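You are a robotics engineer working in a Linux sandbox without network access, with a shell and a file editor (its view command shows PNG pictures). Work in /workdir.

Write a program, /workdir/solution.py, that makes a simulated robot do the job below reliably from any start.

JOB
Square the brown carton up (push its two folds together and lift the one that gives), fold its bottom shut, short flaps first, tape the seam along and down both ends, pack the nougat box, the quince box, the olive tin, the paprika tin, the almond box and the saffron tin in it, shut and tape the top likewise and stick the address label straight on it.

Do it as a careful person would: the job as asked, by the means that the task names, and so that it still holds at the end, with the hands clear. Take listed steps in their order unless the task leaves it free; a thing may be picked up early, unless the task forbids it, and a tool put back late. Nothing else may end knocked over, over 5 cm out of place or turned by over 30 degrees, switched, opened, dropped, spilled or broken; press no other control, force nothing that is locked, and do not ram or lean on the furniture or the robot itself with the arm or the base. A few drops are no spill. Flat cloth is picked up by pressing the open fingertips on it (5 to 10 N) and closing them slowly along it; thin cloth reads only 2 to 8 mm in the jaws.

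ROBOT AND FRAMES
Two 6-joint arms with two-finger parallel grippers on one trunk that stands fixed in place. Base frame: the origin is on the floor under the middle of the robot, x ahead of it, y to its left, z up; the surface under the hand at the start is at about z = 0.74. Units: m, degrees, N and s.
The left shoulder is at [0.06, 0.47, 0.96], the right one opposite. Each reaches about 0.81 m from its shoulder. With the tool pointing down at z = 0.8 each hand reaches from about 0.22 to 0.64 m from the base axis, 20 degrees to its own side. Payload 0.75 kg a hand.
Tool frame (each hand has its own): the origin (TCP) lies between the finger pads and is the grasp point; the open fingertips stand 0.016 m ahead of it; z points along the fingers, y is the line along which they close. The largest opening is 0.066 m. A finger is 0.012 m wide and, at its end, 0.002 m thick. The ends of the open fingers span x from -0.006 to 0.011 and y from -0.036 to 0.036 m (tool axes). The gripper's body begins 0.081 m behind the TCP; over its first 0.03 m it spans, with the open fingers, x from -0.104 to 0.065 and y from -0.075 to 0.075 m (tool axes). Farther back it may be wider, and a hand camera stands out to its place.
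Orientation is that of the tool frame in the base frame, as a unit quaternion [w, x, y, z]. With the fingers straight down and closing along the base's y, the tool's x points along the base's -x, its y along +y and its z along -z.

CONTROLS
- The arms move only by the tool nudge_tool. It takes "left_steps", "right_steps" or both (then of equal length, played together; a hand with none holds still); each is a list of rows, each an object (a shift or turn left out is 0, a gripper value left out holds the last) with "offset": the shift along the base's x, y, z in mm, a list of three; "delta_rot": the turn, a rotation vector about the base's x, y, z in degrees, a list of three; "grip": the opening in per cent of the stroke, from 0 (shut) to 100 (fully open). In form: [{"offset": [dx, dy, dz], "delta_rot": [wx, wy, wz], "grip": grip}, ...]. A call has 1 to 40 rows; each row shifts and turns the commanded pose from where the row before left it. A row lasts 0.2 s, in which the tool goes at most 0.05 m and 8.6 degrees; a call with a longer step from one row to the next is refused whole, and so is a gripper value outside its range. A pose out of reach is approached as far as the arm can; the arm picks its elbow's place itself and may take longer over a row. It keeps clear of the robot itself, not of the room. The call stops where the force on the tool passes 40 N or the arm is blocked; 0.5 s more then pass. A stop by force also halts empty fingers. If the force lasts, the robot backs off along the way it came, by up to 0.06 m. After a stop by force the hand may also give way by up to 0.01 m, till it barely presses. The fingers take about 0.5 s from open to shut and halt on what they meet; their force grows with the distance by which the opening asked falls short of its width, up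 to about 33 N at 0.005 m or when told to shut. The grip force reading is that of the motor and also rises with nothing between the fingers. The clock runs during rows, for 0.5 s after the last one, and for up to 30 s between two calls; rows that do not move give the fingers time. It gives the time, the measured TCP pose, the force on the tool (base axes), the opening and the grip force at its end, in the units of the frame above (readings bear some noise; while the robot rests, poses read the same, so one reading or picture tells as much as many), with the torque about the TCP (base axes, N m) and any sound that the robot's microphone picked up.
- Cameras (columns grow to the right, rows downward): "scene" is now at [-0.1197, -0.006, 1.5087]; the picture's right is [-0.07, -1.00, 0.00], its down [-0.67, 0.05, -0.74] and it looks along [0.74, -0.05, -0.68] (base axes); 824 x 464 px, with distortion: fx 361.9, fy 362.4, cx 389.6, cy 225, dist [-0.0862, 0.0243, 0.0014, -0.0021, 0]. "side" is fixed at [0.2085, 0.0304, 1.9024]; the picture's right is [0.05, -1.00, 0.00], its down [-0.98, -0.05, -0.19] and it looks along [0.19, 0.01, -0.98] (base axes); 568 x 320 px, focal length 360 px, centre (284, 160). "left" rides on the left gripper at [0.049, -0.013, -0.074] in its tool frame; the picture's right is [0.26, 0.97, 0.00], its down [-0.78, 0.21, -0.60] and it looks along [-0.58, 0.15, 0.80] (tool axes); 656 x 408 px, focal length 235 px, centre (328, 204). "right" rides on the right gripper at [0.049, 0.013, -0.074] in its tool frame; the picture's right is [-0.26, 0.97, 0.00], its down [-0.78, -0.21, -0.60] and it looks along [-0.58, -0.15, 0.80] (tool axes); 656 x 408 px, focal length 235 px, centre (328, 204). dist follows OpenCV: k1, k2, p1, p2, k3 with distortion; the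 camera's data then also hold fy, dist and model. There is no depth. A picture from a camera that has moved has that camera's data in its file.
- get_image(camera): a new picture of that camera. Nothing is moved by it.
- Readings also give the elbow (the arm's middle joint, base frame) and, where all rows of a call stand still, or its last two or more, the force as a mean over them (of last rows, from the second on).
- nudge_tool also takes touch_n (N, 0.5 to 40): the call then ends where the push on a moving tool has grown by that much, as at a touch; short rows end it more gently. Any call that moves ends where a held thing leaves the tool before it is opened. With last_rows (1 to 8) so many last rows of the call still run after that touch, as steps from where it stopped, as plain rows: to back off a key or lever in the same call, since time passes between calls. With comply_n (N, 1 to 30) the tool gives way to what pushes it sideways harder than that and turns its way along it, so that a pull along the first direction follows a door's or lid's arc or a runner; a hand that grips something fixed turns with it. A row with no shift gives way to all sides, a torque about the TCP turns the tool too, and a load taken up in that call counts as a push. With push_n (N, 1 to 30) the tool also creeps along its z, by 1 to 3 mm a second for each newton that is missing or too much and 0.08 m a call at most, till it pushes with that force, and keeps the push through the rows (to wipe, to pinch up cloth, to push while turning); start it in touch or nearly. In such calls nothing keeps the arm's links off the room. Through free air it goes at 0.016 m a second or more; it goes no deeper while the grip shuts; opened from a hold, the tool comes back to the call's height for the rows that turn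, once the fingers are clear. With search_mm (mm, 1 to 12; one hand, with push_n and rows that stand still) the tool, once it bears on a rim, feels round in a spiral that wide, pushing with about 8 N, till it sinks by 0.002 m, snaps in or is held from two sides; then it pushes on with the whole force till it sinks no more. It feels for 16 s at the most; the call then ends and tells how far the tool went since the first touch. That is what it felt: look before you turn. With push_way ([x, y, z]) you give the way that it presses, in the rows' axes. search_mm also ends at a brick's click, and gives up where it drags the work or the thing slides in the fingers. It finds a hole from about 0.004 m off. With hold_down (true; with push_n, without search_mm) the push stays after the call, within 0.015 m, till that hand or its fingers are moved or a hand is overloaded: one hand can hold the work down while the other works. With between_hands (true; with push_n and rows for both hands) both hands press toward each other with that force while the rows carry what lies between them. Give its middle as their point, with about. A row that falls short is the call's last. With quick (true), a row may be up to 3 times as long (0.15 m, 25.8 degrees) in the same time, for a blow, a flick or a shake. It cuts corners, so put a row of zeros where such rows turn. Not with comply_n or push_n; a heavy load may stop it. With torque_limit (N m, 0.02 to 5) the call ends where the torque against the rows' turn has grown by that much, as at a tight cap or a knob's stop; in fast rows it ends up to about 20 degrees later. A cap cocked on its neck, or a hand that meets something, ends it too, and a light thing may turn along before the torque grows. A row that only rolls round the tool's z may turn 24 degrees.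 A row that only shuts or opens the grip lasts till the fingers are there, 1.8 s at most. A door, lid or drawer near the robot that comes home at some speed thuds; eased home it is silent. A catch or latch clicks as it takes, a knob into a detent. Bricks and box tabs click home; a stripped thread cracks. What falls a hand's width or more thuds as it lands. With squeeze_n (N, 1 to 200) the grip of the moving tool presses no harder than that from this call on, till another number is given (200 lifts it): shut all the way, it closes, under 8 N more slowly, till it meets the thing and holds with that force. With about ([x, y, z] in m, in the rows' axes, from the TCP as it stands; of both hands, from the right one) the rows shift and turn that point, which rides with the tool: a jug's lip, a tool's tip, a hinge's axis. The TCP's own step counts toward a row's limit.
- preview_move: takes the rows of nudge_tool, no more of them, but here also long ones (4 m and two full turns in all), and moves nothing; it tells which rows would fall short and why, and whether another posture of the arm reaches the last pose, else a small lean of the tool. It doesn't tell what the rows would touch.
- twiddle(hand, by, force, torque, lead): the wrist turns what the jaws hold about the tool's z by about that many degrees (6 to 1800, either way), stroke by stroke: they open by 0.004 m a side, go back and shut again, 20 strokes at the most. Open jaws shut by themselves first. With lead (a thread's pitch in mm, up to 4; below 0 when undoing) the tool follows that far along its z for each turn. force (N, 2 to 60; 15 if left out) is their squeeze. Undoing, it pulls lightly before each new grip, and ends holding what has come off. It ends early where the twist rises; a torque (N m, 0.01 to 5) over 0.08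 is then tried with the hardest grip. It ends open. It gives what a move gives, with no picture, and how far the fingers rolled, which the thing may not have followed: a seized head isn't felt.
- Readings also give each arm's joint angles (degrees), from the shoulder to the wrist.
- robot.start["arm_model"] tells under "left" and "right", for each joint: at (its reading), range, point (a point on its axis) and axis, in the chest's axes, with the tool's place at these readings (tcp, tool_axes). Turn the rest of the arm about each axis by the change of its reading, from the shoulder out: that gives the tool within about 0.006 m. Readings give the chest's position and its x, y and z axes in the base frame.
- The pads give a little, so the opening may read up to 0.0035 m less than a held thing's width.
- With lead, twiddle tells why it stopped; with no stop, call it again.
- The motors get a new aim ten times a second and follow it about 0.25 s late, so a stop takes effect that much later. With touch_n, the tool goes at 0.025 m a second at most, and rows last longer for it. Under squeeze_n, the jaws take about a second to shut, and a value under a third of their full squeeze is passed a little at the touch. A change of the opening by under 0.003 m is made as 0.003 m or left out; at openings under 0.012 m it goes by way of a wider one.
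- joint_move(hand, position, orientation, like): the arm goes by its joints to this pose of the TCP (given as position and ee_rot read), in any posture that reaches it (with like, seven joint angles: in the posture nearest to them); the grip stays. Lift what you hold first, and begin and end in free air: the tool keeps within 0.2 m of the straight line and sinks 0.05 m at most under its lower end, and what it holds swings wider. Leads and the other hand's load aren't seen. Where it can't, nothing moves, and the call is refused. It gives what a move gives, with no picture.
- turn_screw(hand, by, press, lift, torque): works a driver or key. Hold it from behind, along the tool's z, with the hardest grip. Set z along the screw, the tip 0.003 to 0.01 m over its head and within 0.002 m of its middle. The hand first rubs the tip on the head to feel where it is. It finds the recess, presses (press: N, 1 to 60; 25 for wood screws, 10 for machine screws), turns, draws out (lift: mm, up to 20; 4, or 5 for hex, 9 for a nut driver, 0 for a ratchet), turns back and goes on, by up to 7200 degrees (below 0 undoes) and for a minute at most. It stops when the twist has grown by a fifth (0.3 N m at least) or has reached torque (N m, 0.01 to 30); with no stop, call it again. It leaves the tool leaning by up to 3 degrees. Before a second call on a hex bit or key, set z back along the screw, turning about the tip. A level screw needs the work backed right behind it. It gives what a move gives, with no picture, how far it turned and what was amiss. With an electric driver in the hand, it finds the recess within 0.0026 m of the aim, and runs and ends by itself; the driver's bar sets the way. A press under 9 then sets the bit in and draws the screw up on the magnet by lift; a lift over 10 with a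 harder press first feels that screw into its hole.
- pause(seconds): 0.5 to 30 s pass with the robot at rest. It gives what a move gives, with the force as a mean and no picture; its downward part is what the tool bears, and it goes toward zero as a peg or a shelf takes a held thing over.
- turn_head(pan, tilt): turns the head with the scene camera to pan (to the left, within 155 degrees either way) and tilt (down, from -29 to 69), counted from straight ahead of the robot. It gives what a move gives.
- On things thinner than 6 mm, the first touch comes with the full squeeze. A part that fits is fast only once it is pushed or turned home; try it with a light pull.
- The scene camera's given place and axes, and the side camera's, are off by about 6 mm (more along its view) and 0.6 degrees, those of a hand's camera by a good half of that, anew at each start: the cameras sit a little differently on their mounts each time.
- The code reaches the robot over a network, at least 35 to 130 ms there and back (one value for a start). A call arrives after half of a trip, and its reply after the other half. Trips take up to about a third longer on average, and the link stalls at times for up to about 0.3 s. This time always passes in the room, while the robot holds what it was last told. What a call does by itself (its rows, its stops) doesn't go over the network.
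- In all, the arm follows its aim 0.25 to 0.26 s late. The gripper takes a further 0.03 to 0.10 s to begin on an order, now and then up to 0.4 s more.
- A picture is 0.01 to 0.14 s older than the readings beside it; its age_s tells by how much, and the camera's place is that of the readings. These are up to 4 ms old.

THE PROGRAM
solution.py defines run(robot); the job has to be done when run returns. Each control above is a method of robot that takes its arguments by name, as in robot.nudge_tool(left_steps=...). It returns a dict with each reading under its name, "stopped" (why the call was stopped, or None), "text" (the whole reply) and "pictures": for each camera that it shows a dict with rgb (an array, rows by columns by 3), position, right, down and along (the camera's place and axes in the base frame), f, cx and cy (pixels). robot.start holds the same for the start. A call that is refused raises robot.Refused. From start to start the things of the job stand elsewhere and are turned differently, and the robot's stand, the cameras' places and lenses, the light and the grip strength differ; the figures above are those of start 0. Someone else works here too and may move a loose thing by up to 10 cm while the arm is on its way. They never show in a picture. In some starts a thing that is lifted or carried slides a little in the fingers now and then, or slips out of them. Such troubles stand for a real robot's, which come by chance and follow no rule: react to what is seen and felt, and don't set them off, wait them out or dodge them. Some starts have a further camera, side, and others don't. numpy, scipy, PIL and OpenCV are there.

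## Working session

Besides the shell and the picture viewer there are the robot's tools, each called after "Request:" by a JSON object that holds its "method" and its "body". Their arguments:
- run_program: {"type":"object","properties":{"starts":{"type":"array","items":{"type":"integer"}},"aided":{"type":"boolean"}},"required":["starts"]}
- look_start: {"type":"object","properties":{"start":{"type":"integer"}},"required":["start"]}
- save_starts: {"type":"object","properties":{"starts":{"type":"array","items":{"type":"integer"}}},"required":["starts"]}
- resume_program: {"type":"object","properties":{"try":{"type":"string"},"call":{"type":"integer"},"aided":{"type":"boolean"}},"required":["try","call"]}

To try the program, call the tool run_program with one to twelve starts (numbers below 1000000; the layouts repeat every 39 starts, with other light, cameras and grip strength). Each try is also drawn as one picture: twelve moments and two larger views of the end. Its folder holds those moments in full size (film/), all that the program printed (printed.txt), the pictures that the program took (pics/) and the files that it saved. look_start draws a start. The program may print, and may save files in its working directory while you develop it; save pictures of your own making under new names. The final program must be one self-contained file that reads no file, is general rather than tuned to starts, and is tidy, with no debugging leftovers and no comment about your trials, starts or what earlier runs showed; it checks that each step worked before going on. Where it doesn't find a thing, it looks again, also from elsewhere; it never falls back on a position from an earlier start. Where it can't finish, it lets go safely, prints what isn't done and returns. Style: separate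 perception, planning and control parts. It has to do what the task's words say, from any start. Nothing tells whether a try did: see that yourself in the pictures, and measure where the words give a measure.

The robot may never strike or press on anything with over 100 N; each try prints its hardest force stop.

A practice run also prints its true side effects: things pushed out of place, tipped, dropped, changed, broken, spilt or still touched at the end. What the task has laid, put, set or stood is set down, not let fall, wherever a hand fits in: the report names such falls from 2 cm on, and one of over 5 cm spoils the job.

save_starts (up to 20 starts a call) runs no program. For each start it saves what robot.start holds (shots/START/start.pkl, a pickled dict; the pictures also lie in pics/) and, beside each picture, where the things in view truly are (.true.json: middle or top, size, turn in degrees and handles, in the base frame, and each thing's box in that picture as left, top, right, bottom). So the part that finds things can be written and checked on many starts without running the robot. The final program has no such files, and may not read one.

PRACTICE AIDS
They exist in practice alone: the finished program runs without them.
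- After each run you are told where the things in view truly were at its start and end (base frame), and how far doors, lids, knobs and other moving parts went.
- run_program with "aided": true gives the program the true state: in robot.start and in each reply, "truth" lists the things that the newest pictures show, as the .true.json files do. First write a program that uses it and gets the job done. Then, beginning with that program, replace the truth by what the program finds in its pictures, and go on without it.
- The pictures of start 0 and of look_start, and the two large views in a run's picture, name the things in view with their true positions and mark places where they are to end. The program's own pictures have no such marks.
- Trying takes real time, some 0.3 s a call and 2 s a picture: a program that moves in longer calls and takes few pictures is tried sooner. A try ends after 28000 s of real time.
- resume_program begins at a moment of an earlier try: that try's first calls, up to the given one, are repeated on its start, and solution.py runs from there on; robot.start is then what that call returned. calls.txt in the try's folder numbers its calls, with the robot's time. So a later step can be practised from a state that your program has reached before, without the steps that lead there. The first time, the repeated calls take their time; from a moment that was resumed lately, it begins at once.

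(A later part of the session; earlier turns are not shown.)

```bash
cd /workdir; sed -n '/== squaring/,$p' runs/073_start17/log.txt | cut -c1-170; echo; grep -v "^  t[0-9]* \(lay\|stand\|fold\|overb\|shift\)" runs/073_start3/log.txt | cut -c1-170
```

```text
== squaring the carton up call 50 t98
  line_up 53 ly [408, -4] y-90 c2.0  d [0, 0] -0.5 -1.0
  t110 lay_ready l:[404, 132, 767] sh[-1, 0, -2] F[3, -6, 3] w0.0 r:[409, -54, 770] sh[-7, 2, -5] F[-1, -6, 13] w0.0
  lay_ready 57 ly [407, 39] y-88 c2.0  d [1, 0] -0.6 -0.5
  line_up 60 ly [407, 39] y-88 c2.0  d [2, 0] -0.8 -1.0
  t125 pop_open l:[404, 221, 760] sh[2, 5, -1] F[-1, 6, 1] w65.8 r:[409, -144, 763] sh[3, -5, -1] F[-1, -6, 1] w65.8
  t126 pop_open l:[403, 221, 760] sh[2, 5, -1] F[-2, 8, 0] w65.8 r:[410, -143, 773] sh[2, -6, -2] F[0, -6, -3] w65.8
  t127 pop_open l:[404, 221, 760] sh[2, 5, -1] F[-2, 9, 1] w65.8 r:[410, -142, 784] sh[2, -6, -1] F[1, -8, -3] w65.8
  t128 pop_open l:[404, 220, 760] sh[1, 6, -1] F[-1, 12, -1] w65.8 r:[410, -142, 796] sh[2, -5, -1] F[0, -11, -2] w65.8
  t130 pop_open l:[403, 218, 760] sh[2, 8, -1] F[-2, 14, -1] w65.8 r:[409, -137, 812] sh[3, -9, -4] F[0, -12, 1] w65.8
  t131 pop_open l:[403, 217, 760] sh[2, 9, -1] F[-2, 13, -2] w65.8 r:[407, -131, 826] sh[5, -13, -7] F[1, -10, 2] w65.8
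  t133 pop_open l:[406, 211, 759] sh[-1, 1, -1] F[1, 4, 0] w65.8 r:[410, -121, 855] sh[1, -1, -1] F[3, -2, 0] w65.8
  t137 overbend l:[409, 125, 843] sh[-2, -7, 4] F[-3, 11, 0] w65.8 r:[412, -53, 890] sh[-1, -2, -8] F[-4, -10, 8] w66.0
  t149 overbend l:[411, 125, 843] sh[-4, -7, 4] F[-2, 10, -1] w65.8 r:[413, -53, 891] sh[-3, -2, -8] F[-3, -10, 6] w66.0
  held ly [411, 35] y-88 c135.0  ODD
  t153 overbend l:[406, 227, 761] sh[-1, 0, 0] F[0, 0, 1] w65.8 r:[411, -139, 869] sh[1, 0, 1] F[3, 2, -1] w65.8
  lying 80 ly [406, 45] y-88 c91.8  !!VISION ly [405, 40] y-89 c95.5 
== standing it bottom up call 80 t163
  line_up 82 ly [406, 45] y-88 c91.8  d [-1, -1] -1.3 0.1
  t173 stand_up r:[307, 24, 899] sh[-3, 0, -2] F[1, 3, -2] w2.6
  t178 stand_up r:[465, -22, 962] sh[-3, 2, -2] F[-4, -4, 0] w2.3
  stand_up 89 on [394, 1] y-90 c87.5 [0, 0, 0, -1] d [1, -1] -1.3 0.3
== folding the bottom shut call 89 t184
  line_up 92 on [394, 1] y-90 c87.5 [0, 0, 0, 0] d [1, -1] -0.6 -0.6
  t199 fold_short_flaps l:[393, 84, 906] sh[2, 4, 3] F[1, -8, 7] w29.6 r:[392, -86, 907] sh[3, -2, 2] F[1, 6, 6] w30.4
  t215 fold_short_flaps l:[394, 86, 906] sh[1, 2, 3] F[2, -10, 7] w29.6 r:[393, -86, 907] sh[2, -1, 2] F[0, 8, 7] w30.4
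  held on [389, 1] y-90 c87.4 [130, 0, 130, 0]
  t217 fold_short_flaps l:[398, 96, 939] sh[-2, -4, -3] F[4, -4, 0] w29.6 r:[399, -95, 939] sh[-4, 3, -3] F[4, 3, 0] w30.4
  fold_short_flaps 104 on [391, 0] y-90 c87.3 [78, 2, 78, -2] d [0, -1] -0.9 -0.3
  line_up 107 on [391, 0] y-90 c87.3 [78, 0, 78, 0] d [0, -1] -0.8 -0.2
  t240 fold_short_flaps l:[391, 87, 906] sh[0, 1, 3] F[1, -6, 8] w29.6 r:[390, -90, 906] sh[1, 1, 3] F[1, 4, 10] w30.4
  t256 fold_short_flaps l:[392, 88, 906] sh[0, -1, 3] F[0, -6, 7] w29.6 r:[391, -90, 906] sh[1, 1, 3] F[-1, 3, 7] w30.4
  held on [391, 0] y-90 c87.3 [138, 0, 133, 0]
  t258 fold_short_flaps l:[393, 92, 940] sh[-1, 0, -4] F[3, -4, 0] w29.6 r:[393, -94, 938] sh[-2, 2, -2] F[3, 4, 0] w30.4
  fold_short_flaps 120 on [392, 0] y-90 c87.3 [83, 3, 80, -3] d [0, -1] -0.7 -0.4
  line_up 123 on [392, 0] y-90 c87.3 [83, 0, 80, 0] d [0, -1] -0.5 -0.3
  t281 fold_short_flaps l:[391, 87, 906] sh[1, 0, 3] F[0, -4, 6] w29.6 r:[391, -88, 907] sh[1, -1, 2] F[0, 3, 8] w30.4
  t298 fold_short_flaps l:[392, 89, 905] sh[0, -1, 4] F[0, -3, 4] w29.6 r:[391, -88, 906] sh[1, -1, 3] F[1, 6, 8] w30.4
  held on [391, 0] y-90 c87.2 [133, 0, 135, 0]
  t300 fold_short_flaps l:[395, 90, 941] sh[-2, 1, -5] F[4, -5, 1] w29.6 r:[394, -95, 937] sh[-2, 2, -1] F[2, 4, 0] w30.4
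  fold_short_flaps 136 on [392, 0] y-90 c87.3 [83, 2, 82, -3] d [0, -1] -0.9 -0.2
  line_up 138 on [392, 0] y90 c87.3 [82, 0, 83, 0] d [0, -1] -0.9 -0.2
  t319 shift_to l:[337, 33, 966] sh[-2, 0, 0] F[-3, 5, 0] w2.3
  shift_to 145 on [376, -26] y34 c87.3 [82, -2, 83, 0] d [0, -1] -0.7 0.7
  line_up 148 on [376, -26] y34 c87.3 [82, 0, 83, 0] d [-1, -1] -0.6 0.8
  t342 shut_long_flaps l:[359, -4, 928] sh[0, 0, 1] F[-3, 4, 7] w0.0 r:[403, -63, 929] sh[-13, 10, 0] F[4, -3, 10] w0.0
  <lambda> 154 on [378, -31] y33 c89.7 [90, 44, 90, 90] d [-1, -2] -1.5 1.4
  t350 shut_long_flaps l:[323, -63, 927] sh[0, 0, 2] F[0, 0, 21] w65.8
  shut_long_flaps 158 on [377, -30] y33 c89.7 [90, 90, 90, 90] d [-1, 0] -0.4 0.4
== taping the bottom call 158 t353
  t370 take_gun r:[386, -285, 864] sh[-1, 2, 1] F[0, 0, -6] w21.8
  t389 tape r:[358, -45, 1089] sh[-9, 2, 0] F[12, 9, 4] w23.4
  pin 183 on [375, -30] y32 c89.7 [90, 90, 90, 90] d [1, 0] -0.7 0.1
  t394 pin l:[312, -3, 927] sh[-1, 0, 1] F[-1, 0, 20] w12.0
  t400 tape r:[181, -144, 1059] sh[2, 1, 4] F[4, 2, 0] w23.1
  t402 tape r:[168, -150, 1045] sh[0, -2, -13] F[0, -1, 6] w23.1
  t404 tape r:[177, -147, 1016] sh[-7, -4, -24] F[-2, 0, 10] w25.5
  t407 tape r:[175, -148, 1127] sh[0, 0, -2] F[-2, -2, -6] w22.4
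  t423 put_gun_back r:[383, -284, 763] sh[3, 1, 2] F[-1, -1, -2] w22.1
  green tape gun 203  [-3, -1, 0] 0 tilt 0
  tape 205 on [375, -29] y32 c89.7 [90, 69, 90, 90] d [-4, -1] -0.9 2.1
Traceback (most recent call last):
  File "solution.py", line 2389, in run
    job.snap(steps[job.done][0]); steps[job.done][1](); job.done+=1
                                  
  File "solution.py", line 2159, in tape
    raise Failure("the tape does not hold the flaps")
<run_path>.Failure: the tape does not hold the flaps

cpu 11

== finding the things call 0 t0
flat ly [323, -81] y-118 c1.9  true ly [314, -80] y-118 c2.0  zero [-1.1 -0.2 -0.1  2.2 -1.6 -2.4] [ 0.2 -0.1 -0.2 -0.5 -2.3  1.7]
  olive tin 42 !!VISION [4, 2, 0] 8 tilt 0
  paprika tin 42 !!VISION [1, 2, 0] 7 tilt 0
  almond box 42 !!VISION [3, 0, 0] 8 tilt 0
  saffron tin 42 !!VISION [0, 1, 0] 14 tilt 0
== squaring the carton up call 46 t98
  line_up 49 ly [323, -81] y-118 c2.0  d [0, -1] 0.2 -0.1
  lay_ready 53 ly [380, 2] y-90 c2.0  d [1, 0] 0.1 0.1
  line_up 56 ly [380, 2] y-90 c2.0  d [1, 0] 0.1 -0.2
  t128 pop_open l:[378, 186, 759] sh[2, 4, 0] F[-1, 5, 1] w65.8 r:[376, -179, 763] sh[4, -6, -1] F[-2, -6, 2] w65.8
  t129 pop_open l:[379, 185, 759] sh[2, 5, 0] F[0, 6, 0] w65.8 r:[377, -179, 774] sh[2, -7, -3] F[1, -7, -2] w65.7
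  t130 pop_open l:[379, 185, 759] sh[2, 5, 0] F[-1, 8, 0] w65.8 r:[376, -179, 787] sh[3, -6, -4] F[-1, -8, -2] w65.8
  t131 pop_open l:[378, 184, 759] sh[3, 6, 0] F[0, 10, 0] w65.8 r:[376, -178, 798] sh[4, -5, -2] F[0, -11, 0] w65.7
  t132 pop_open l:[378, 184, 759] sh[3, 6, 0] F[-2, 13, 0] w65.8 r:[375, -177, 810] sh[4, -6, -2] F[0, -12, -2] w65.8
  t133 pop_open l:[377, 181, 760] sh[4, 9, -1] F[0, 13, -1] w65.8 r:[374, -168, 826] sh[6, -13, -6] F[0, -10, 0] w65.7
  t135 pop_open l:[381, 176, 759] sh[0, -1, -1] F[0, 6, 4] w65.5 r:[377, -156, 856] sh[2, -3, -2] F[0, -2, -1] w65.8
  held ly [382, -3] y-90 c135.0  ODD
  lying 76 ly [379, -2] y-91 c91.8  d [-1, 0] 0.2 -0.4
== standing it bottom up call 76 t166
  line_up 78 ly [379, -2] y-91 c91.8  d [-1, 0] 0.2 -0.4
  stand_up 85 on [391, -2] y-91 c89.1 [0, 1, 0, 0] d [1, -1] -0.4 0.1
== folding the bottom shut call 85 t188
  line_up 88 on [391, -2] y-90 c89.1 [0, 0, 0, 0] d [1, -1] -0.1 -0.3
  held on [387, -3] y-91 c88.7 [130, 0, 128, 0]
  fold_short_flaps 101 on [389, -3] y-91 c88.6 [78, 2, 77, -2] d [0, -1] -0.1 -0.0
  line_up 104 on [389, -3] y-91 c88.6 [78, 0, 77, 0] d [1, -1] 0.1 -0.3
  held on [388, -4] y-91 c88.1 [138, 0, 139, 0]
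  fold_short_flaps 117 on [389, -4] y-91 c88.0 [84, 2, 84, -2] d [0, -1] -0.3 0.1
  line_up 119 on [389, -5] y89 c88.0 [84, 0, 84, 0] d [0, -1] -0.4 0.2
  shift_to 126 on [374, -27] y32 c87.8 [83, -2, 84, 0] d [0, -1] -0.2 0.7
  line_up 129 on [374, -27] y32 c87.8 [84, -1, 84, 0] d [0, -1] -0.1 0.7
  t308 shut_long_flaps l:[358, -3, 927] sh[-1, -2, 2] F[-4, 8, 9] w0.0 r:[402, -62, 928] sh[-14, 8, 1] F[5, -2, 7] w0.0
  <lambda> 136 on [378, -32] y31 c89.4 [90, 45, 90, 90] d [0, 0] -0.2 0.2
  t318 shut_long_flaps l:[323, -62, 927] sh[1, 0, 1] F[-1, 3, 21] w65.5
  shut_long_flaps 143 on [376, -29] y31 c89.4 [90, 90, 90, 90] d [0, -1] -0.4 0.8
== taping the bottom call 143 t321
  t338 take_gun r:[353, -342, 865] sh[0, 1, 0] F[1, 1, -5] w21.7
  t355 tape r:[360, -45, 1086] sh[-12, 4, 3] F[12, 8, 3] w23.6
  pin 170 on [375, -28] y30 c89.3 [90, 90, 90, 90] d [1, -1] -0.1 0.2
  t361 pin l:[312, -1, 927] sh[0, 0, 1] F[-1, 0, 21] w11.8
  t367 tape r:[180, -139, 1056] sh[2, 1, 7] F[2, 2, -1] w23.6
  t369 tape r:[166, -146, 1041] sh[0, -1, -9] F[-2, 0, 7] w23.6
  t371 tape r:[174, -141, 1013] sh[-6, -4, -21] F[-2, 0, 12] w26.0
  t374 tape r:[173, -143, 1126] sh[0, 1, -1] F[-1, -2, -6] w22.3
  t391 put_gun_back r:[351, -344, 763] sh[1, 3, 2] F[-3, 0, 0] w22.3
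  green tape gun 194  [2, 1, 0] 1 tilt 0
  tape 196 on [375, -26] y30 c89.3 [90, 14, 90, 90] d [1, -1] -0.1 0.8
Traceback (most recent call last):
  File "solution.py", line 2389, in run
    job.snap(steps[job.done][0]); steps[job.done][1](); job.done+=1
                                  
  File "solution.py", line 2159, in tape
    raise Failure("the tape does not hold the flaps")
<run_path>.Failure: the tape does not hold the flaps

cpu 10
```

View /workdir/runs/073_start3/film.png

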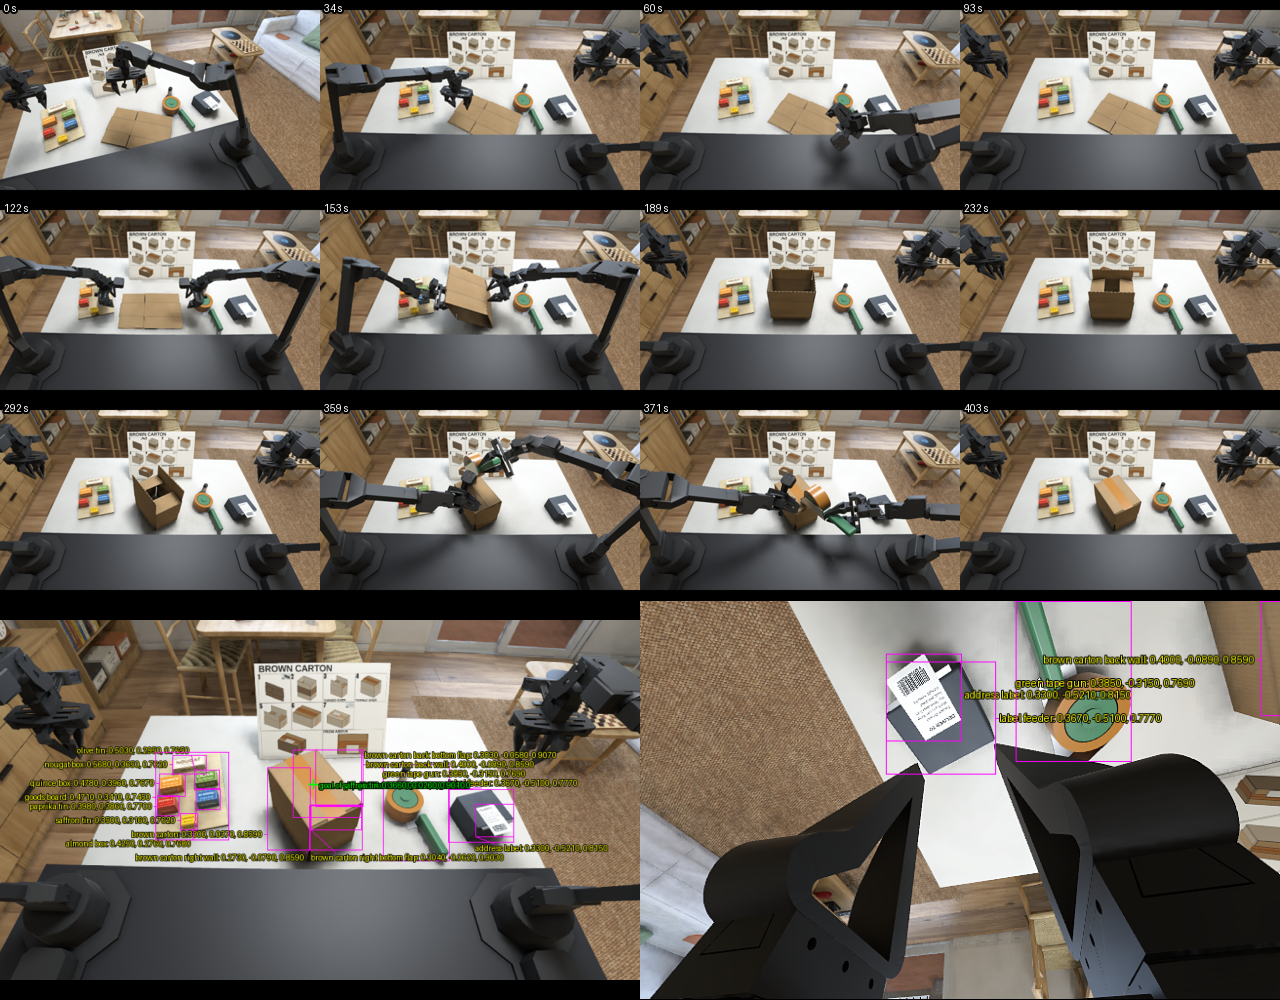

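```bash
cd /workdir && wc -l src/*.py dev/*.py && cat src/g_job.py
```

```text
   225 src/a_base.py
   314 src/b_vision.py
   295 src/c_things.py
    90 src/d_eyes.py
   569 src/e_plan.py
   243 src/f_ctrl.py
   542 src/g_job.py
    13 dev/ana.py
    59 dev/calfit.py
    27 dev/camfit.py
    12 dev/crop.py
    95 dev/dbg.py
    63 dev/dry.py
     0 dev/dry_extra.py
   115 dev/harness.py
    36 dev/kin.py
    14 dev/lay.py
    35 dev/lib0.py
    85 dev/lib1.py
    43 dev/mock.py
    13 dev/mont.py
     5 dev/st.py
    19 dev/top.py
    36 dev/vis0.py
    51 dev/vz.py
  2999 total


# ======================================================================================
# Control: moving about, looking, and keeping track of the things
# ======================================================================================

SURE = 0.45
MOVED = 0.015


class Worker:
    """The robot with its eyes, and what it knows of the room."""

    def __init__(self, robot):
        self.robot, self.body, self.eyes, self.room = robot, Body(robot), Eyes(robot.start), Room()
        self.arms = self.body.arms
        self.loads = dict.fromkeys(HANDS)
        self.carton = self.gun = self.label = None
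        self.goods = {}

    def balls(self, hand):
        arm = self.arms[hand]
        return arm_balls(hand, arm.q + arm.zero, arm.opening, self.loads[hand])

    def gap_at(self, hand, but=(), opening=None):
        """A function that tells how much room a list of postures of this arm has."""
        other, opening = self.balls(OTHER[hand]), self.arms[hand].opening if opening is None else opening

        def gap(postures):
            balls = np.concatenate([arm_balls(hand, q, opening, self.loads[hand]) for q in postures])
            return min(self.room.gaps(balls, but).min(), 1 if OTHER[hand] in but else between(balls, other).min())
        return gap

    def go_to(self, hand, q, opening=None, **options):
        """Takes an arm round everything to this posture."""
        arm = self.arms[hand]
        gap_at = self.gap_at(hand, opening=max(arm.opening, opening or 0))
        for _ in range(3):
            way = route(hand, arm.wanted + arm.zero, q, gap_at)
            if self.body.travel({hand: way}, grip=None if opening is None else {hand: opening}, **options):
                return
        raise Failure(f"the {hand} arm is held up on its way")

    def park(self, *hands):
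        for hand in hands:
            self.go_to(hand, PARK[hand])

    def approach(self, hand, strokes, opening=None, flips=(False,), but=()):
        """Takes the hand to the start of the best of these strokes; returns which that is."""
        gap_at = self.gap_at(hand, ("carton", "table", *but), opening)
        margin, index, q = best_stroke(hand, strokes, gap_at, self.arms[hand].q, flips)
        if margin < -25:
            raise Failure(f"the {hand} hand has no room to work")
        self.go_to(hand, q, opening)
        return index

    def line_up(self, plan, see, openings, flips=None, but=()):
        """Takes the hands to where their strokes begin, and looks whether the thing is still in its place.

        plan() gives the strokes that each hand may choose from; see() tells how far the thing has moved.
        """
        for _ in range(4):
            ways = plan()
            chosen = {h: self.approach(h, strokes, openings[h], (flips or {}).get(h, (False,)), (*ways, *but))
                      for h, strokes in ways.items()}
            if see() < MOVED:
                return {h: strokes[chosen[h]] for h, strokes in plan().items()}
        raise Failure("the thing does not stay in its place")

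    def follow(self, strokes, first=0, last=None, **options):
        """Goes through some stops of each hand's stroke; False if the hands were held up."""
        stops = {h: stroke[first:last] for h, stroke in strokes.items()}
        return self.body.move({h: [pose for pose, _ in s] for h, s in stops.items()},
                              {h: [push for _, push in s] for h, s in stops.items()}, **options)

    def work(self, strokes, first=0, last=None, step=0.008, **options):
        """Likewise, in touch with something."""
        return self.follow(strokes, first, last, step=step, free=False, **options)

    def hold(self, seconds):
        self.body.take(self.robot.pause(seconds=seconds))

    def look(self, name="scene"):
        picture = self.robot.get_image(camera=name)["pictures"][name]
        read = {h: arm.q for h, arm in self.arms.items()}
        return self.eyes.view(name, picture, read, np.concatenate([self.balls(h) for h in HANDS]))

    def look_closely(self, hand, points, height=0.2):
        """A picture of these points by the hand's camera."""
        postures = viewpoints(hand, self.eyes.mounts[hand], np.atleast_2d(points), (height, height + 0.05), (0.05, 0.12), self.gap_at(hand))
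        if not postures:
            raise Failure(f"the {hand} camera finds no place to look from")
        self.go_to(hand, min(postures, key=lambda q: norm(q - self.arms[hand].q)), rest=1)
        return self.look(hand)

    def seek(self, name, find, view, hand, middle):
        """What find makes of the view or, if that is not sure, of what the hand sees from above."""
        thing, score = find(view)
        for height in (0.33, 0.24):
            if score < SURE:
                thing, score = max((thing, score), find(self.look_closely(hand, middle, height)), key=lambda item: item[1])
        if score < SURE / 2:
            raise Failure(f"the {name} is not to be seen")
        return thing

    def note_carton(self, carton):
        self.carton, self.room.things["carton"] = carton, carton.parts()

    def note_gun(self, gun):
        self.gun, self.room.things["gun"] = gun, whole_gun(gun)

    def note_feeder(self, parts):
        self.label, self.room.things["feeder"] = parts[0], parts

    def note_goods(self, name, box):
        self.goods[name], self.room.things[name] = box, [box]

    def see_carton(self, flaps=None, radius=0.02):
        """Looks at the carton; returns how far it is from where it was expected."""
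        expected, views = self.carton, [self.look()]
        carton, backing = find_carton(expected, views, radius, flaps)
        if backing < SURE:
            carton, backing = max((carton, backing), find_carton(expected, views, 0.13, flaps), key=lambda item: item[1])
        if backing < SURE / 2:
            raise Failure("the carton is not to be seen")
        self.note_carton(carton)
        return norm(carton.middle - expected.middle) + 0.002 * abs(carton.yaw - expected.yaw)

    def see_lying_carton(self):
        self.note_carton(find_lying_carton(self.carton, [self.look()])[0])

    def see_gun(self):
        expected = self.gun @ GUN_CENTRE
        gun, score = find_gun(self.look(), expected, 0.13)
        self.look("right")
        if norm(gun @ GUN_CENTRE - expected) < 0.025 or score < SURE:
            return 0
        self.note_gun(gun)
        self.see_gun_closely()
        return norm(gun @ GUN_CENTRE - expected)

    def see_gun_closely(self):
        for _ in range(3):
            middle, view = self.gun @ GUN_CENTRE, self.look_closely("right", self.gun @ GUN_BALLS[:, :3], 0.22)
            gun, backing = gun_close_up(self.gun, view)
            if backing > SURE:
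                return self.note_gun(gun)
            self.park("right")
            self.note_gun(self.seek("tape gun", lambda v: find_gun(v, middle, 0.2), self.look(), "right", middle))

    def see_goods(self, name):
        expected = self.goods[name]
        others = [box for other, box in self.goods.items() if other != name]
        box, score = box_close_up(expected, self.look("left"), others)
        if score < SURE:
            box, score = find_goods(name, self.look(), expected.pose.p, 0.15, expected.pose.p[2] - expected.half[2])
        self.note_goods(name, box)
        return norm(box.pose.p - expected.pose.p) + 0.0005 * abs(wrap(yaw_of(box.pose) - yaw_of(expected.pose), 180))

    def see_feeder(self):
        expected = self.label
        view = self.look_closely("right", expected.pose.p, 0.2)
        self.note_feeder(self.seek("label feeder", lambda v: find_feeder([v], expected.pose.p, 0.13), view, "right", expected.pose.p))
        return norm(self.label.pose.p - expected.pose.p)

    def see_gun_in_hand(self):
        self.look()
        self.look("right")


# ======================================================================================
# Control: the steps of the job
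# ======================================================================================

def one_way(strokes):
    return {hand: [stroke] for hand, stroke in strokes.items()}


def both(opening):
    return dict.fromkeys(HANDS, opening)


class Job(Worker):
    """Each step checks its own result, and raises Failure if it cannot be had."""

    def survey(self):
        """Finds the things, and from the flat carton the errors of cameras and joints."""
        self.room.things["unknown"] = [block((0, -1, 0), (1, 1, 0.82))]
        self.park(*HANDS)
        self.body.take(self.robot.turn_head(pan=0, tilt=52))
        view = self.look()
        for _ in range(3):
            carton, backing = find_flat_carton(view)
            if backing < SURE / 2:
                raise Failure("the flat carton is not to be seen")
            views = [view] + [v for hand in HANDS for v in self.look_around(hand, carton.middle)] + [self.look()]
            view = views[-1]
            if norm(find_flat_carton(view)[0].middle - carton.middle) < 0.004:
                break
        carton, _ = self.eyes.calibrate(carton, views)
        turned = by_its_creases(carton, views)
        self.note_carton(carton if turned is carton else self.eyes.calibrate(turned, views)[0])
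        for hand in HANDS:
            self.arms[hand].zero = self.eyes.zero(hand)
        self.find_the_rest(self.look())
        del self.room.things["unknown"]
        self.see_gun_closely()
        self.gun_home, self.grip = self.gun, GUN_GRIP
        self.park(*HANDS)

    def look_around(self, hand, target):
        postures = viewpoints(hand, self.eyes.mounts[hand], target[None], (0.26, 0.34), (0.08, 0.2), self.gap_at(hand))
        views = []
        for q in shortest_tour(self.arms[hand].q, self.eyes.telling_postures(hand, postures[::len(postures) // 60 or 1], 8)):
            self.go_to(hand, q, rest=1)
            views.append(self.look(hand))
        self.park(hand)
        return views

    def find_the_rest(self, view):
        leaflet, score = find_leaflet(view)
        if score > 0.6:
            self.room.things["leaflet"] = leaflet
        board = self.room.things["board"] = self.seek("board", find_board, view, "left", vec(0.48, 0.38, TABLE))
        middle = board[0].pose.p
        for name in GOODS:
            self.note_goods(name, self.seek(name, lambda v: find_goods(name, v, middle, 0.17, TABLE + BOARD[2]), view, "left", middle))
        middle = vec(0.43, -0.28, TABLE)
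        self.note_gun(self.seek("tape gun", lambda v: find_gun(v, middle, 0.22), view, "right", middle))
        middle = vec(0.48, -0.45, TABLE)
        self.note_feeder(self.seek("label feeder", lambda v: find_feeder([v], middle, 0.18), view, "right", middle))

    def lay_ready(self):
        """Drags the flat carton to where both its folds can be pushed."""
        for _ in range(7):
            self.note_carton(self.carton.moved((*self.carton.numbers[:2], wrap(self.carton.yaw + 90) - 90)))
            goal = squaring_place(self.room, self.carton)
            if goal is self.carton:
                return

            def next_place():
                return part_way(self.carton, goal, 50 / max(abs(goal.yaw - self.carton.yaw), 50))

            strokes = self.line_up(lambda: one_way(dragging(self.carton, next_place())), self.see_carton, both(0))
            self.follow(strokes, 1, 2)
            self.work(strokes, 2, -2)
            self.follow(strokes, -2)
            self.note_carton(next_place())
            self.see_carton(radius=0.06)

    def square_up(self):
        for _ in range(5):
            if self.carton.corner < 25:
                self.lay_ready()
                self.pop_open()
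            else:
                self.take_folds()
            self.overbend(12)
            self.see_lying_carton()
            if self.carton.corner > 85:
                return
        raise Failure("the carton does not stay square")

    def pop_open(self):
        strokes = self.line_up(lambda: one_way(popping(self.carton)), self.see_carton, both(0.066))
        self.follow(strokes, 1, 2)
        self.body.settle(*HANDS)
        self.follow(strokes, 2, 3)
        self.work(strokes, 3, 5, step=0.005)
        span = norm(self.arms["left"].pose.p - self.arms["right"].pose.p)
        for i in range(5, len(strokes["left"])):
            self.work(strokes, i, i + 1, step=0.005)
            if norm(self.arms["left"].pose.p - self.arms["right"].pose.p) < span - 0.008:
                break
        self.work(squeezing(self.carton, [(35, 0.003, 6), (45, 0.003, 5)]), turn=3)

    def take_folds(self):
        def plan():
            strokes = squeezing(self.carton, [(self.carton.corner, lead, 0) for lead in (-0.025, 0.002)])
            return {hand: [led_in(stroke, Z * 0.05)] for hand, stroke in strokes.items()}

        self.work(self.line_up(plan, self.see_carton, both(0.066)), 1)

    def overbend(self, seconds):
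        """Holds the carton well past square, so that it springs back to square."""
        start = max(55, self.carton.corner)
        self.work(squeezing(self.carton, [(a, 0.002, 3) for a in np.linspace(start, 138, 9)]), step=0.012, turn=4)
        self.hold(seconds)
        back = squeezing(self.carton, [(a, 0.003, 0) for a in np.linspace(125, start + 10, 6)] + [(start, 0, 0), (start, -0.02, 0)])
        self.work(back, step=0.012, turn=4)
        self.body.move({hand: self.arms[hand].goal + Z * 0.1 for hand in HANDS})
        self.note_carton(Carton(*(self.carton.middle - self.carton.u * 0.02 * cosd(self.carton.corner))[:2], self.carton.yaw, 90, LYING))
        self.park(*HANDS)

    def stand_up(self):
        """Stands the carton with its bottom up."""
        goal = standing_place(self.room, self.carton)
        strokes = self.line_up(lambda: {"right": standing_up(self.carton, goal)}, self.see_carton, {"right": 0.04})
        self.follow(strokes, 1, 2, step=0.015)
        self.work(strokes, 2, 3, step=0.005, grip={"right": 0}, rest=2)
        self.work(strokes, 3, -1, step=0.03)
        self.body.grip("right", 0.03)
        self.follow(strokes, -1)
        self.note_carton(goal)
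        self.park("right")
        self.see_carton(radius=0.04)

    def fold_short_flaps(self):
        opening = 0.03 if self.carton.stance == ON_FLAPS else 0
        for _ in range(3):
            strokes = self.line_up(lambda: {h: [overfolding(self.carton, h, short_side(self.carton, h))] for h in HANDS},
                                   self.see_carton, both(opening))
            self.follow(strokes, 1, 2)
            self.body.settle(*HANDS)
            self.work(strokes, 2, 9, step=0.006)
            self.body.insist(*HANDS)
            self.hold(15)
            self.work(strokes, 9, -1, step=0.01)
            self.follow(strokes, -1)
            self.note_carton(self.carton.with_flaps({FAR: 80, NEAR: 80}))
            self.park(*HANDS)
            self.see_carton({FAR: (-20, 100), NEAR: (-20, 100)})
            if min(self.carton.flaps[[FAR, NEAR]]) > 81:
                return
        raise Failure("the short flaps do not stay folded")

    def shift_to(self, goal):
        for _ in range(4):
            self.note_carton(self.carton.facing(goal.yaw))
            if norm(self.carton.middle - goal.middle) < 0.012 and abs(self.carton.yaw - goal.yaw) < 5:
                return
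            strokes = self.line_up(lambda: {"left": shifting(self.carton, goal)}, self.see_carton, {"left": 0.03})
            self.follow(strokes, 1, 2)
            self.body.grip("left", 0, squeeze_n=200)
            self.work(strokes, 2, -1, step=0.015)
            self.body.grip("left", 0.03)
            self.follow(strokes, -1)
            self.note_carton(self.carton.moved(goal.numbers[:3]))
            self.park("left")
            self.see_carton(radius=0.04)
        raise Failure("the carton does not come to its place")

    def shut_bottom(self):
        self.fold_short_flaps()
        self.shift_to(bottom_station(self.room))
        self.shut_long_flaps()

    def shut_long_flaps(self):
        """Leaves the left hand holding both down."""
        strokes = self.line_up(lambda: {h: closing(self.carton, h) for h in HANDS}, self.see_carton, both(0))
        self.follow(strokes, 1, 3)
        self.body.settle(*HANDS)
        self.work(strokes, 3)
        self.note_carton(self.carton.with_flaps(dict.fromkeys(range(4), 90)))
        left = self.arms["left"].goal
        self.follow({"left": [stop(left + flap_arc(self.carton, a) + Z * 0.02 * (a < 30)) for a in (70, 45, 20)]}, step=0.012)
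        self.note_carton(self.carton.with_flaps({LEFT: 35}))
        strokes = self.line_up(lambda: {"left": [spanning(self.carton)]}, lambda: self.see_carton({LEFT: (-20, 90)}),
                               {"left": 0.066}, but=("right",))
        self.follow(strokes, 1, 2)
        self.body.settle("left")
        self.work(strokes, 2)
        self.note_carton(self.carton.with_flaps({LEFT: 90}))
        right, out = self.arms["right"].goal, -self.carton.w
        self.follow({"right": [stop(right + Z * up + out * away) for up, away in ((0, 0), (0.05, 0.04), (0.08, 0.1))]}, step=0.015)
        self.see_carton({LEFT: (0, 92), RIGHT: (0, 92)})

    def take_gun(self):
        for _ in range(3):
            strokes = self.line_up(lambda: {"right": [fetching_gun(self.gun, GUN_GRIP)]}, self.see_gun, {"right": 0.036},
                                   {"right": (False, True)}, ("gun",))
            self.follow(strokes, 1, 2)
            self.body.settle("right")
            self.follow(strokes, 2, 3, step=0.012)
            self.body.settle("right")
            if self.body.grip("right", 0, squeeze_n=200) > 0.012:
                self.work(strokes, 3, step=0.02)
            if self.arms["right"].opening > 0.012:
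                self.grip, self.loads["right"] = GUN_GRIP, GUN_LOAD
                del self.room.things["gun"]
                return
            self.body.grip("right", 0.036)
            self.follow(strokes, 0, 1)
            self.see_gun_closely()
        raise Failure("the tape gun does not stay in the hand")

    def put_gun_back(self):
        strokes = {"right": fetching_gun(self.gun_home, self.grip)[::-1]}
        self.approach("right", [strokes["right"]], flips=(False, True))
        self.follow(strokes, 1, 2)
        self.body.settle("right")
        self.work(strokes, 2, 4, step=0.006)
        self.body.grip("right", 0.036)
        self.loads["right"] = None
        self.note_gun(self.gun_home)
        self.follow(strokes, 4)
        self.see_gun_closely()

    def tape(self):
        def leg(*names):
            return {"right": taping(self.carton, self.grip, *names)}

        self.take_gun()
        self.approach("right", [leg(*TAPING)["right"]], but=("left",))
        self.see_gun_in_hand()
        self.follow(leg("to the far end"), step=0.02)
        self.body.settle("right")
        self.work(leg("up the far end"))
        self.pin()
        self.work(leg("along the seam"))
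        self.see_gun_in_hand()
        self.work(leg("round the near edge"))
        self.work(leg("down the near end"))
        self.see_gun_in_hand()
        self.work(leg("off"), step=0.015)
        left = self.arms["left"].goal
        self.follow({"left": [stop(left), stop(left + Z * 0.04 + self.carton.w * 0.04)]})
        self.park("left")
        self.put_gun_back()
        self.park("right")
        self.see_carton({LEFT: (-80, 92), RIGHT: (-80, 92)})
        if min(self.carton.flaps) < 80:
            raise Failure("the tape does not hold the flaps")

    def pin(self):
        """The left hand makes way for the tape gun."""
        left = self.arms["left"].goal
        self.follow({"left": [stop(left), stop(left + Z * 0.015 + self.carton.w * 0.03), pinning(self.carton)[0]]})
        self.body.grip("left", 0.012)
        self.see_carton()
        self.work({"left": pinning(self.carton)}, 1)

    def turn_over(self):
        goal = top_station(self.room, self.carton)
        strokes = self.line_up(lambda: one_way(turning_over(self.carton, goal)), self.see_carton,
                               {"left": 0.066, "right": 0}, {"left": (True,)})
        self.follow(strokes, 1, 2)
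        self.body.settle(*HANDS)
        self.work(strokes, 2, 4, step=0.004)
        self.work(strokes, 4, -3, step=0.012, turn=5)
        self.follow(strokes, -3)
        self.note_carton(Carton(*goal.numbers[:3], 180 - self.carton.corner, UPRIGHT))
        self.park(*HANDS)
        self.see_carton(dict.fromkeys(range(4), (-24, 24)), 0.04)

    def splay(self):
        strokes = self.line_up(lambda: {h: [splaying(self.carton, h)] for h in HANDS}, self.see_carton, both(0.03))
        self.follow(strokes, 1, 2)
        self.body.settle(*HANDS)
        self.work(strokes, 2, 11)
        self.body.insist(*HANDS)
        self.hold(4)
        self.work(strokes, 11, -1, step=0.012)
        self.follow(strokes, -1)
        self.note_carton(self.carton.with_flaps({LEFT: -73, RIGHT: -73}))
        self.park(*HANDS)
        self.see_carton({LEFT: (-110, 20), RIGHT: (-110, 20)})

    def pack(self, name):
        width = 2 * self.goods[name].half[1]
        for _ in range(3):
            strokes = self.line_up(lambda: {"left": picking(name, self.goods[name])}, lambda: self.see_goods(name),
                                   {"left": min(width + 0.018, 0.066)}, but=(name,))
            self.follow(strokes, 1, 2)
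            self.body.settle("left")
            self.follow(strokes, 2, 3, step=0.012)
            self.body.grip("left", 0, squeeze_n=10)
            self.follow(strokes, 3, step=0.02)
            if abs(self.arms["left"].opening - width) < 0.006:
                break
        else:
            raise Failure(f"the {name} does not stay in the hand")
        half = self.goods.pop(name).half
        del self.room.things[name]
        self.loads["left"] = np.array([[*(goods_grip(name, half).inverse() @ (X * side * (half[0] - half[1]))), norm(half[1:])]
                                       for side in (-1, 1)])
        strokes = self.line_up(lambda: {"left": [stowing(name, half, self.carton)]}, self.see_carton, {"left": None})
        self.body.settle("left")
        self.follow(strokes, 1, 2, step=0.02)
        self.work(strokes, 2, 4, step=0.01)
        self.body.grip("left", width + 0.008)
        self.loads["left"] = None
        self.follow(strokes, 4, step=0.02)
        self.look("left")

    def pack_all(self):
        self.splay()
        for name in GOODS:
            self.pack(name)
        self.park("left")

    def shut_top(self):
        self.fold_short_flaps()
        self.shut_long_flaps()

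    def stick_label(self):
        self.see_feeder()
        strokes = self.line_up(lambda: {"right": peeling(self.label)}, lambda: 0, {"right": 0.03}, {"right": (False, True)}, ("feeder",))
        self.follow(strokes, 1, 2)
        self.body.settle("right")
        self.look("right")
        self.follow(strokes, 2, 3, step=0.01)
        self.body.settle("right")
        self.body.grip("right", 0, squeeze_n=200)
        self.work(strokes, 3, 4, step=0.006)
        self.follow(strokes, 4, step=0.015)
        self.look("right")
        self.look()
        side = np.sign(self.arms["right"].pose.R[2, 1])
        strokes = self.line_up(lambda: {"right": [laying(self.carton, side)]}, self.see_carton, {"right": None}, {"right": (False, True)})
        self.follow(strokes, 1, 2)
        self.body.settle("right")
        self.work(strokes, 2, 6, step=0.005)
        self.approach("left", [dabbing(self.carton, 0.02)], 0.02, but=("right",))
        self.work({"left": dabbing(self.carton, 0.02)}, 1, 4, step=0.005)
        self.body.grip("right", 0.008)
        self.work(strokes, 6, 7, step=0.005)
        self.follow(strokes, 7)
        self.work({"left": dabbing(self.carton, 0.02)}, 4)
        for along in (-0.03, 0, 0.035):
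            self.work({"left": dabbing(self.carton, along)}, 1)
        self.follow({"left": dabbing(self.carton, 0.035)}, 0, 1)
        self.park(*HANDS)
        self.look()

    def steps(self):
        return [("finding the things", self.survey), ("squaring the carton up", self.square_up),
                ("standing it bottom up", self.stand_up), ("folding the bottom shut", self.shut_bottom),
                ("taping the bottom", self.tape), ("turning the carton over", self.turn_over),
                ("packing the goods", self.pack_all), ("folding the top shut", self.shut_top),
                ("taping the top", self.tape), ("sticking the label on", self.stick_label)]


def run(robot):
    job = Job(robot)
    steps = job.steps()
    try:
        while steps:
            steps[0][1]()
            del steps[0]
    except Failure as failure:
        print(f"Stopped because {failure}. Not done: {', '.join(name for name, _ in steps)}.")
```

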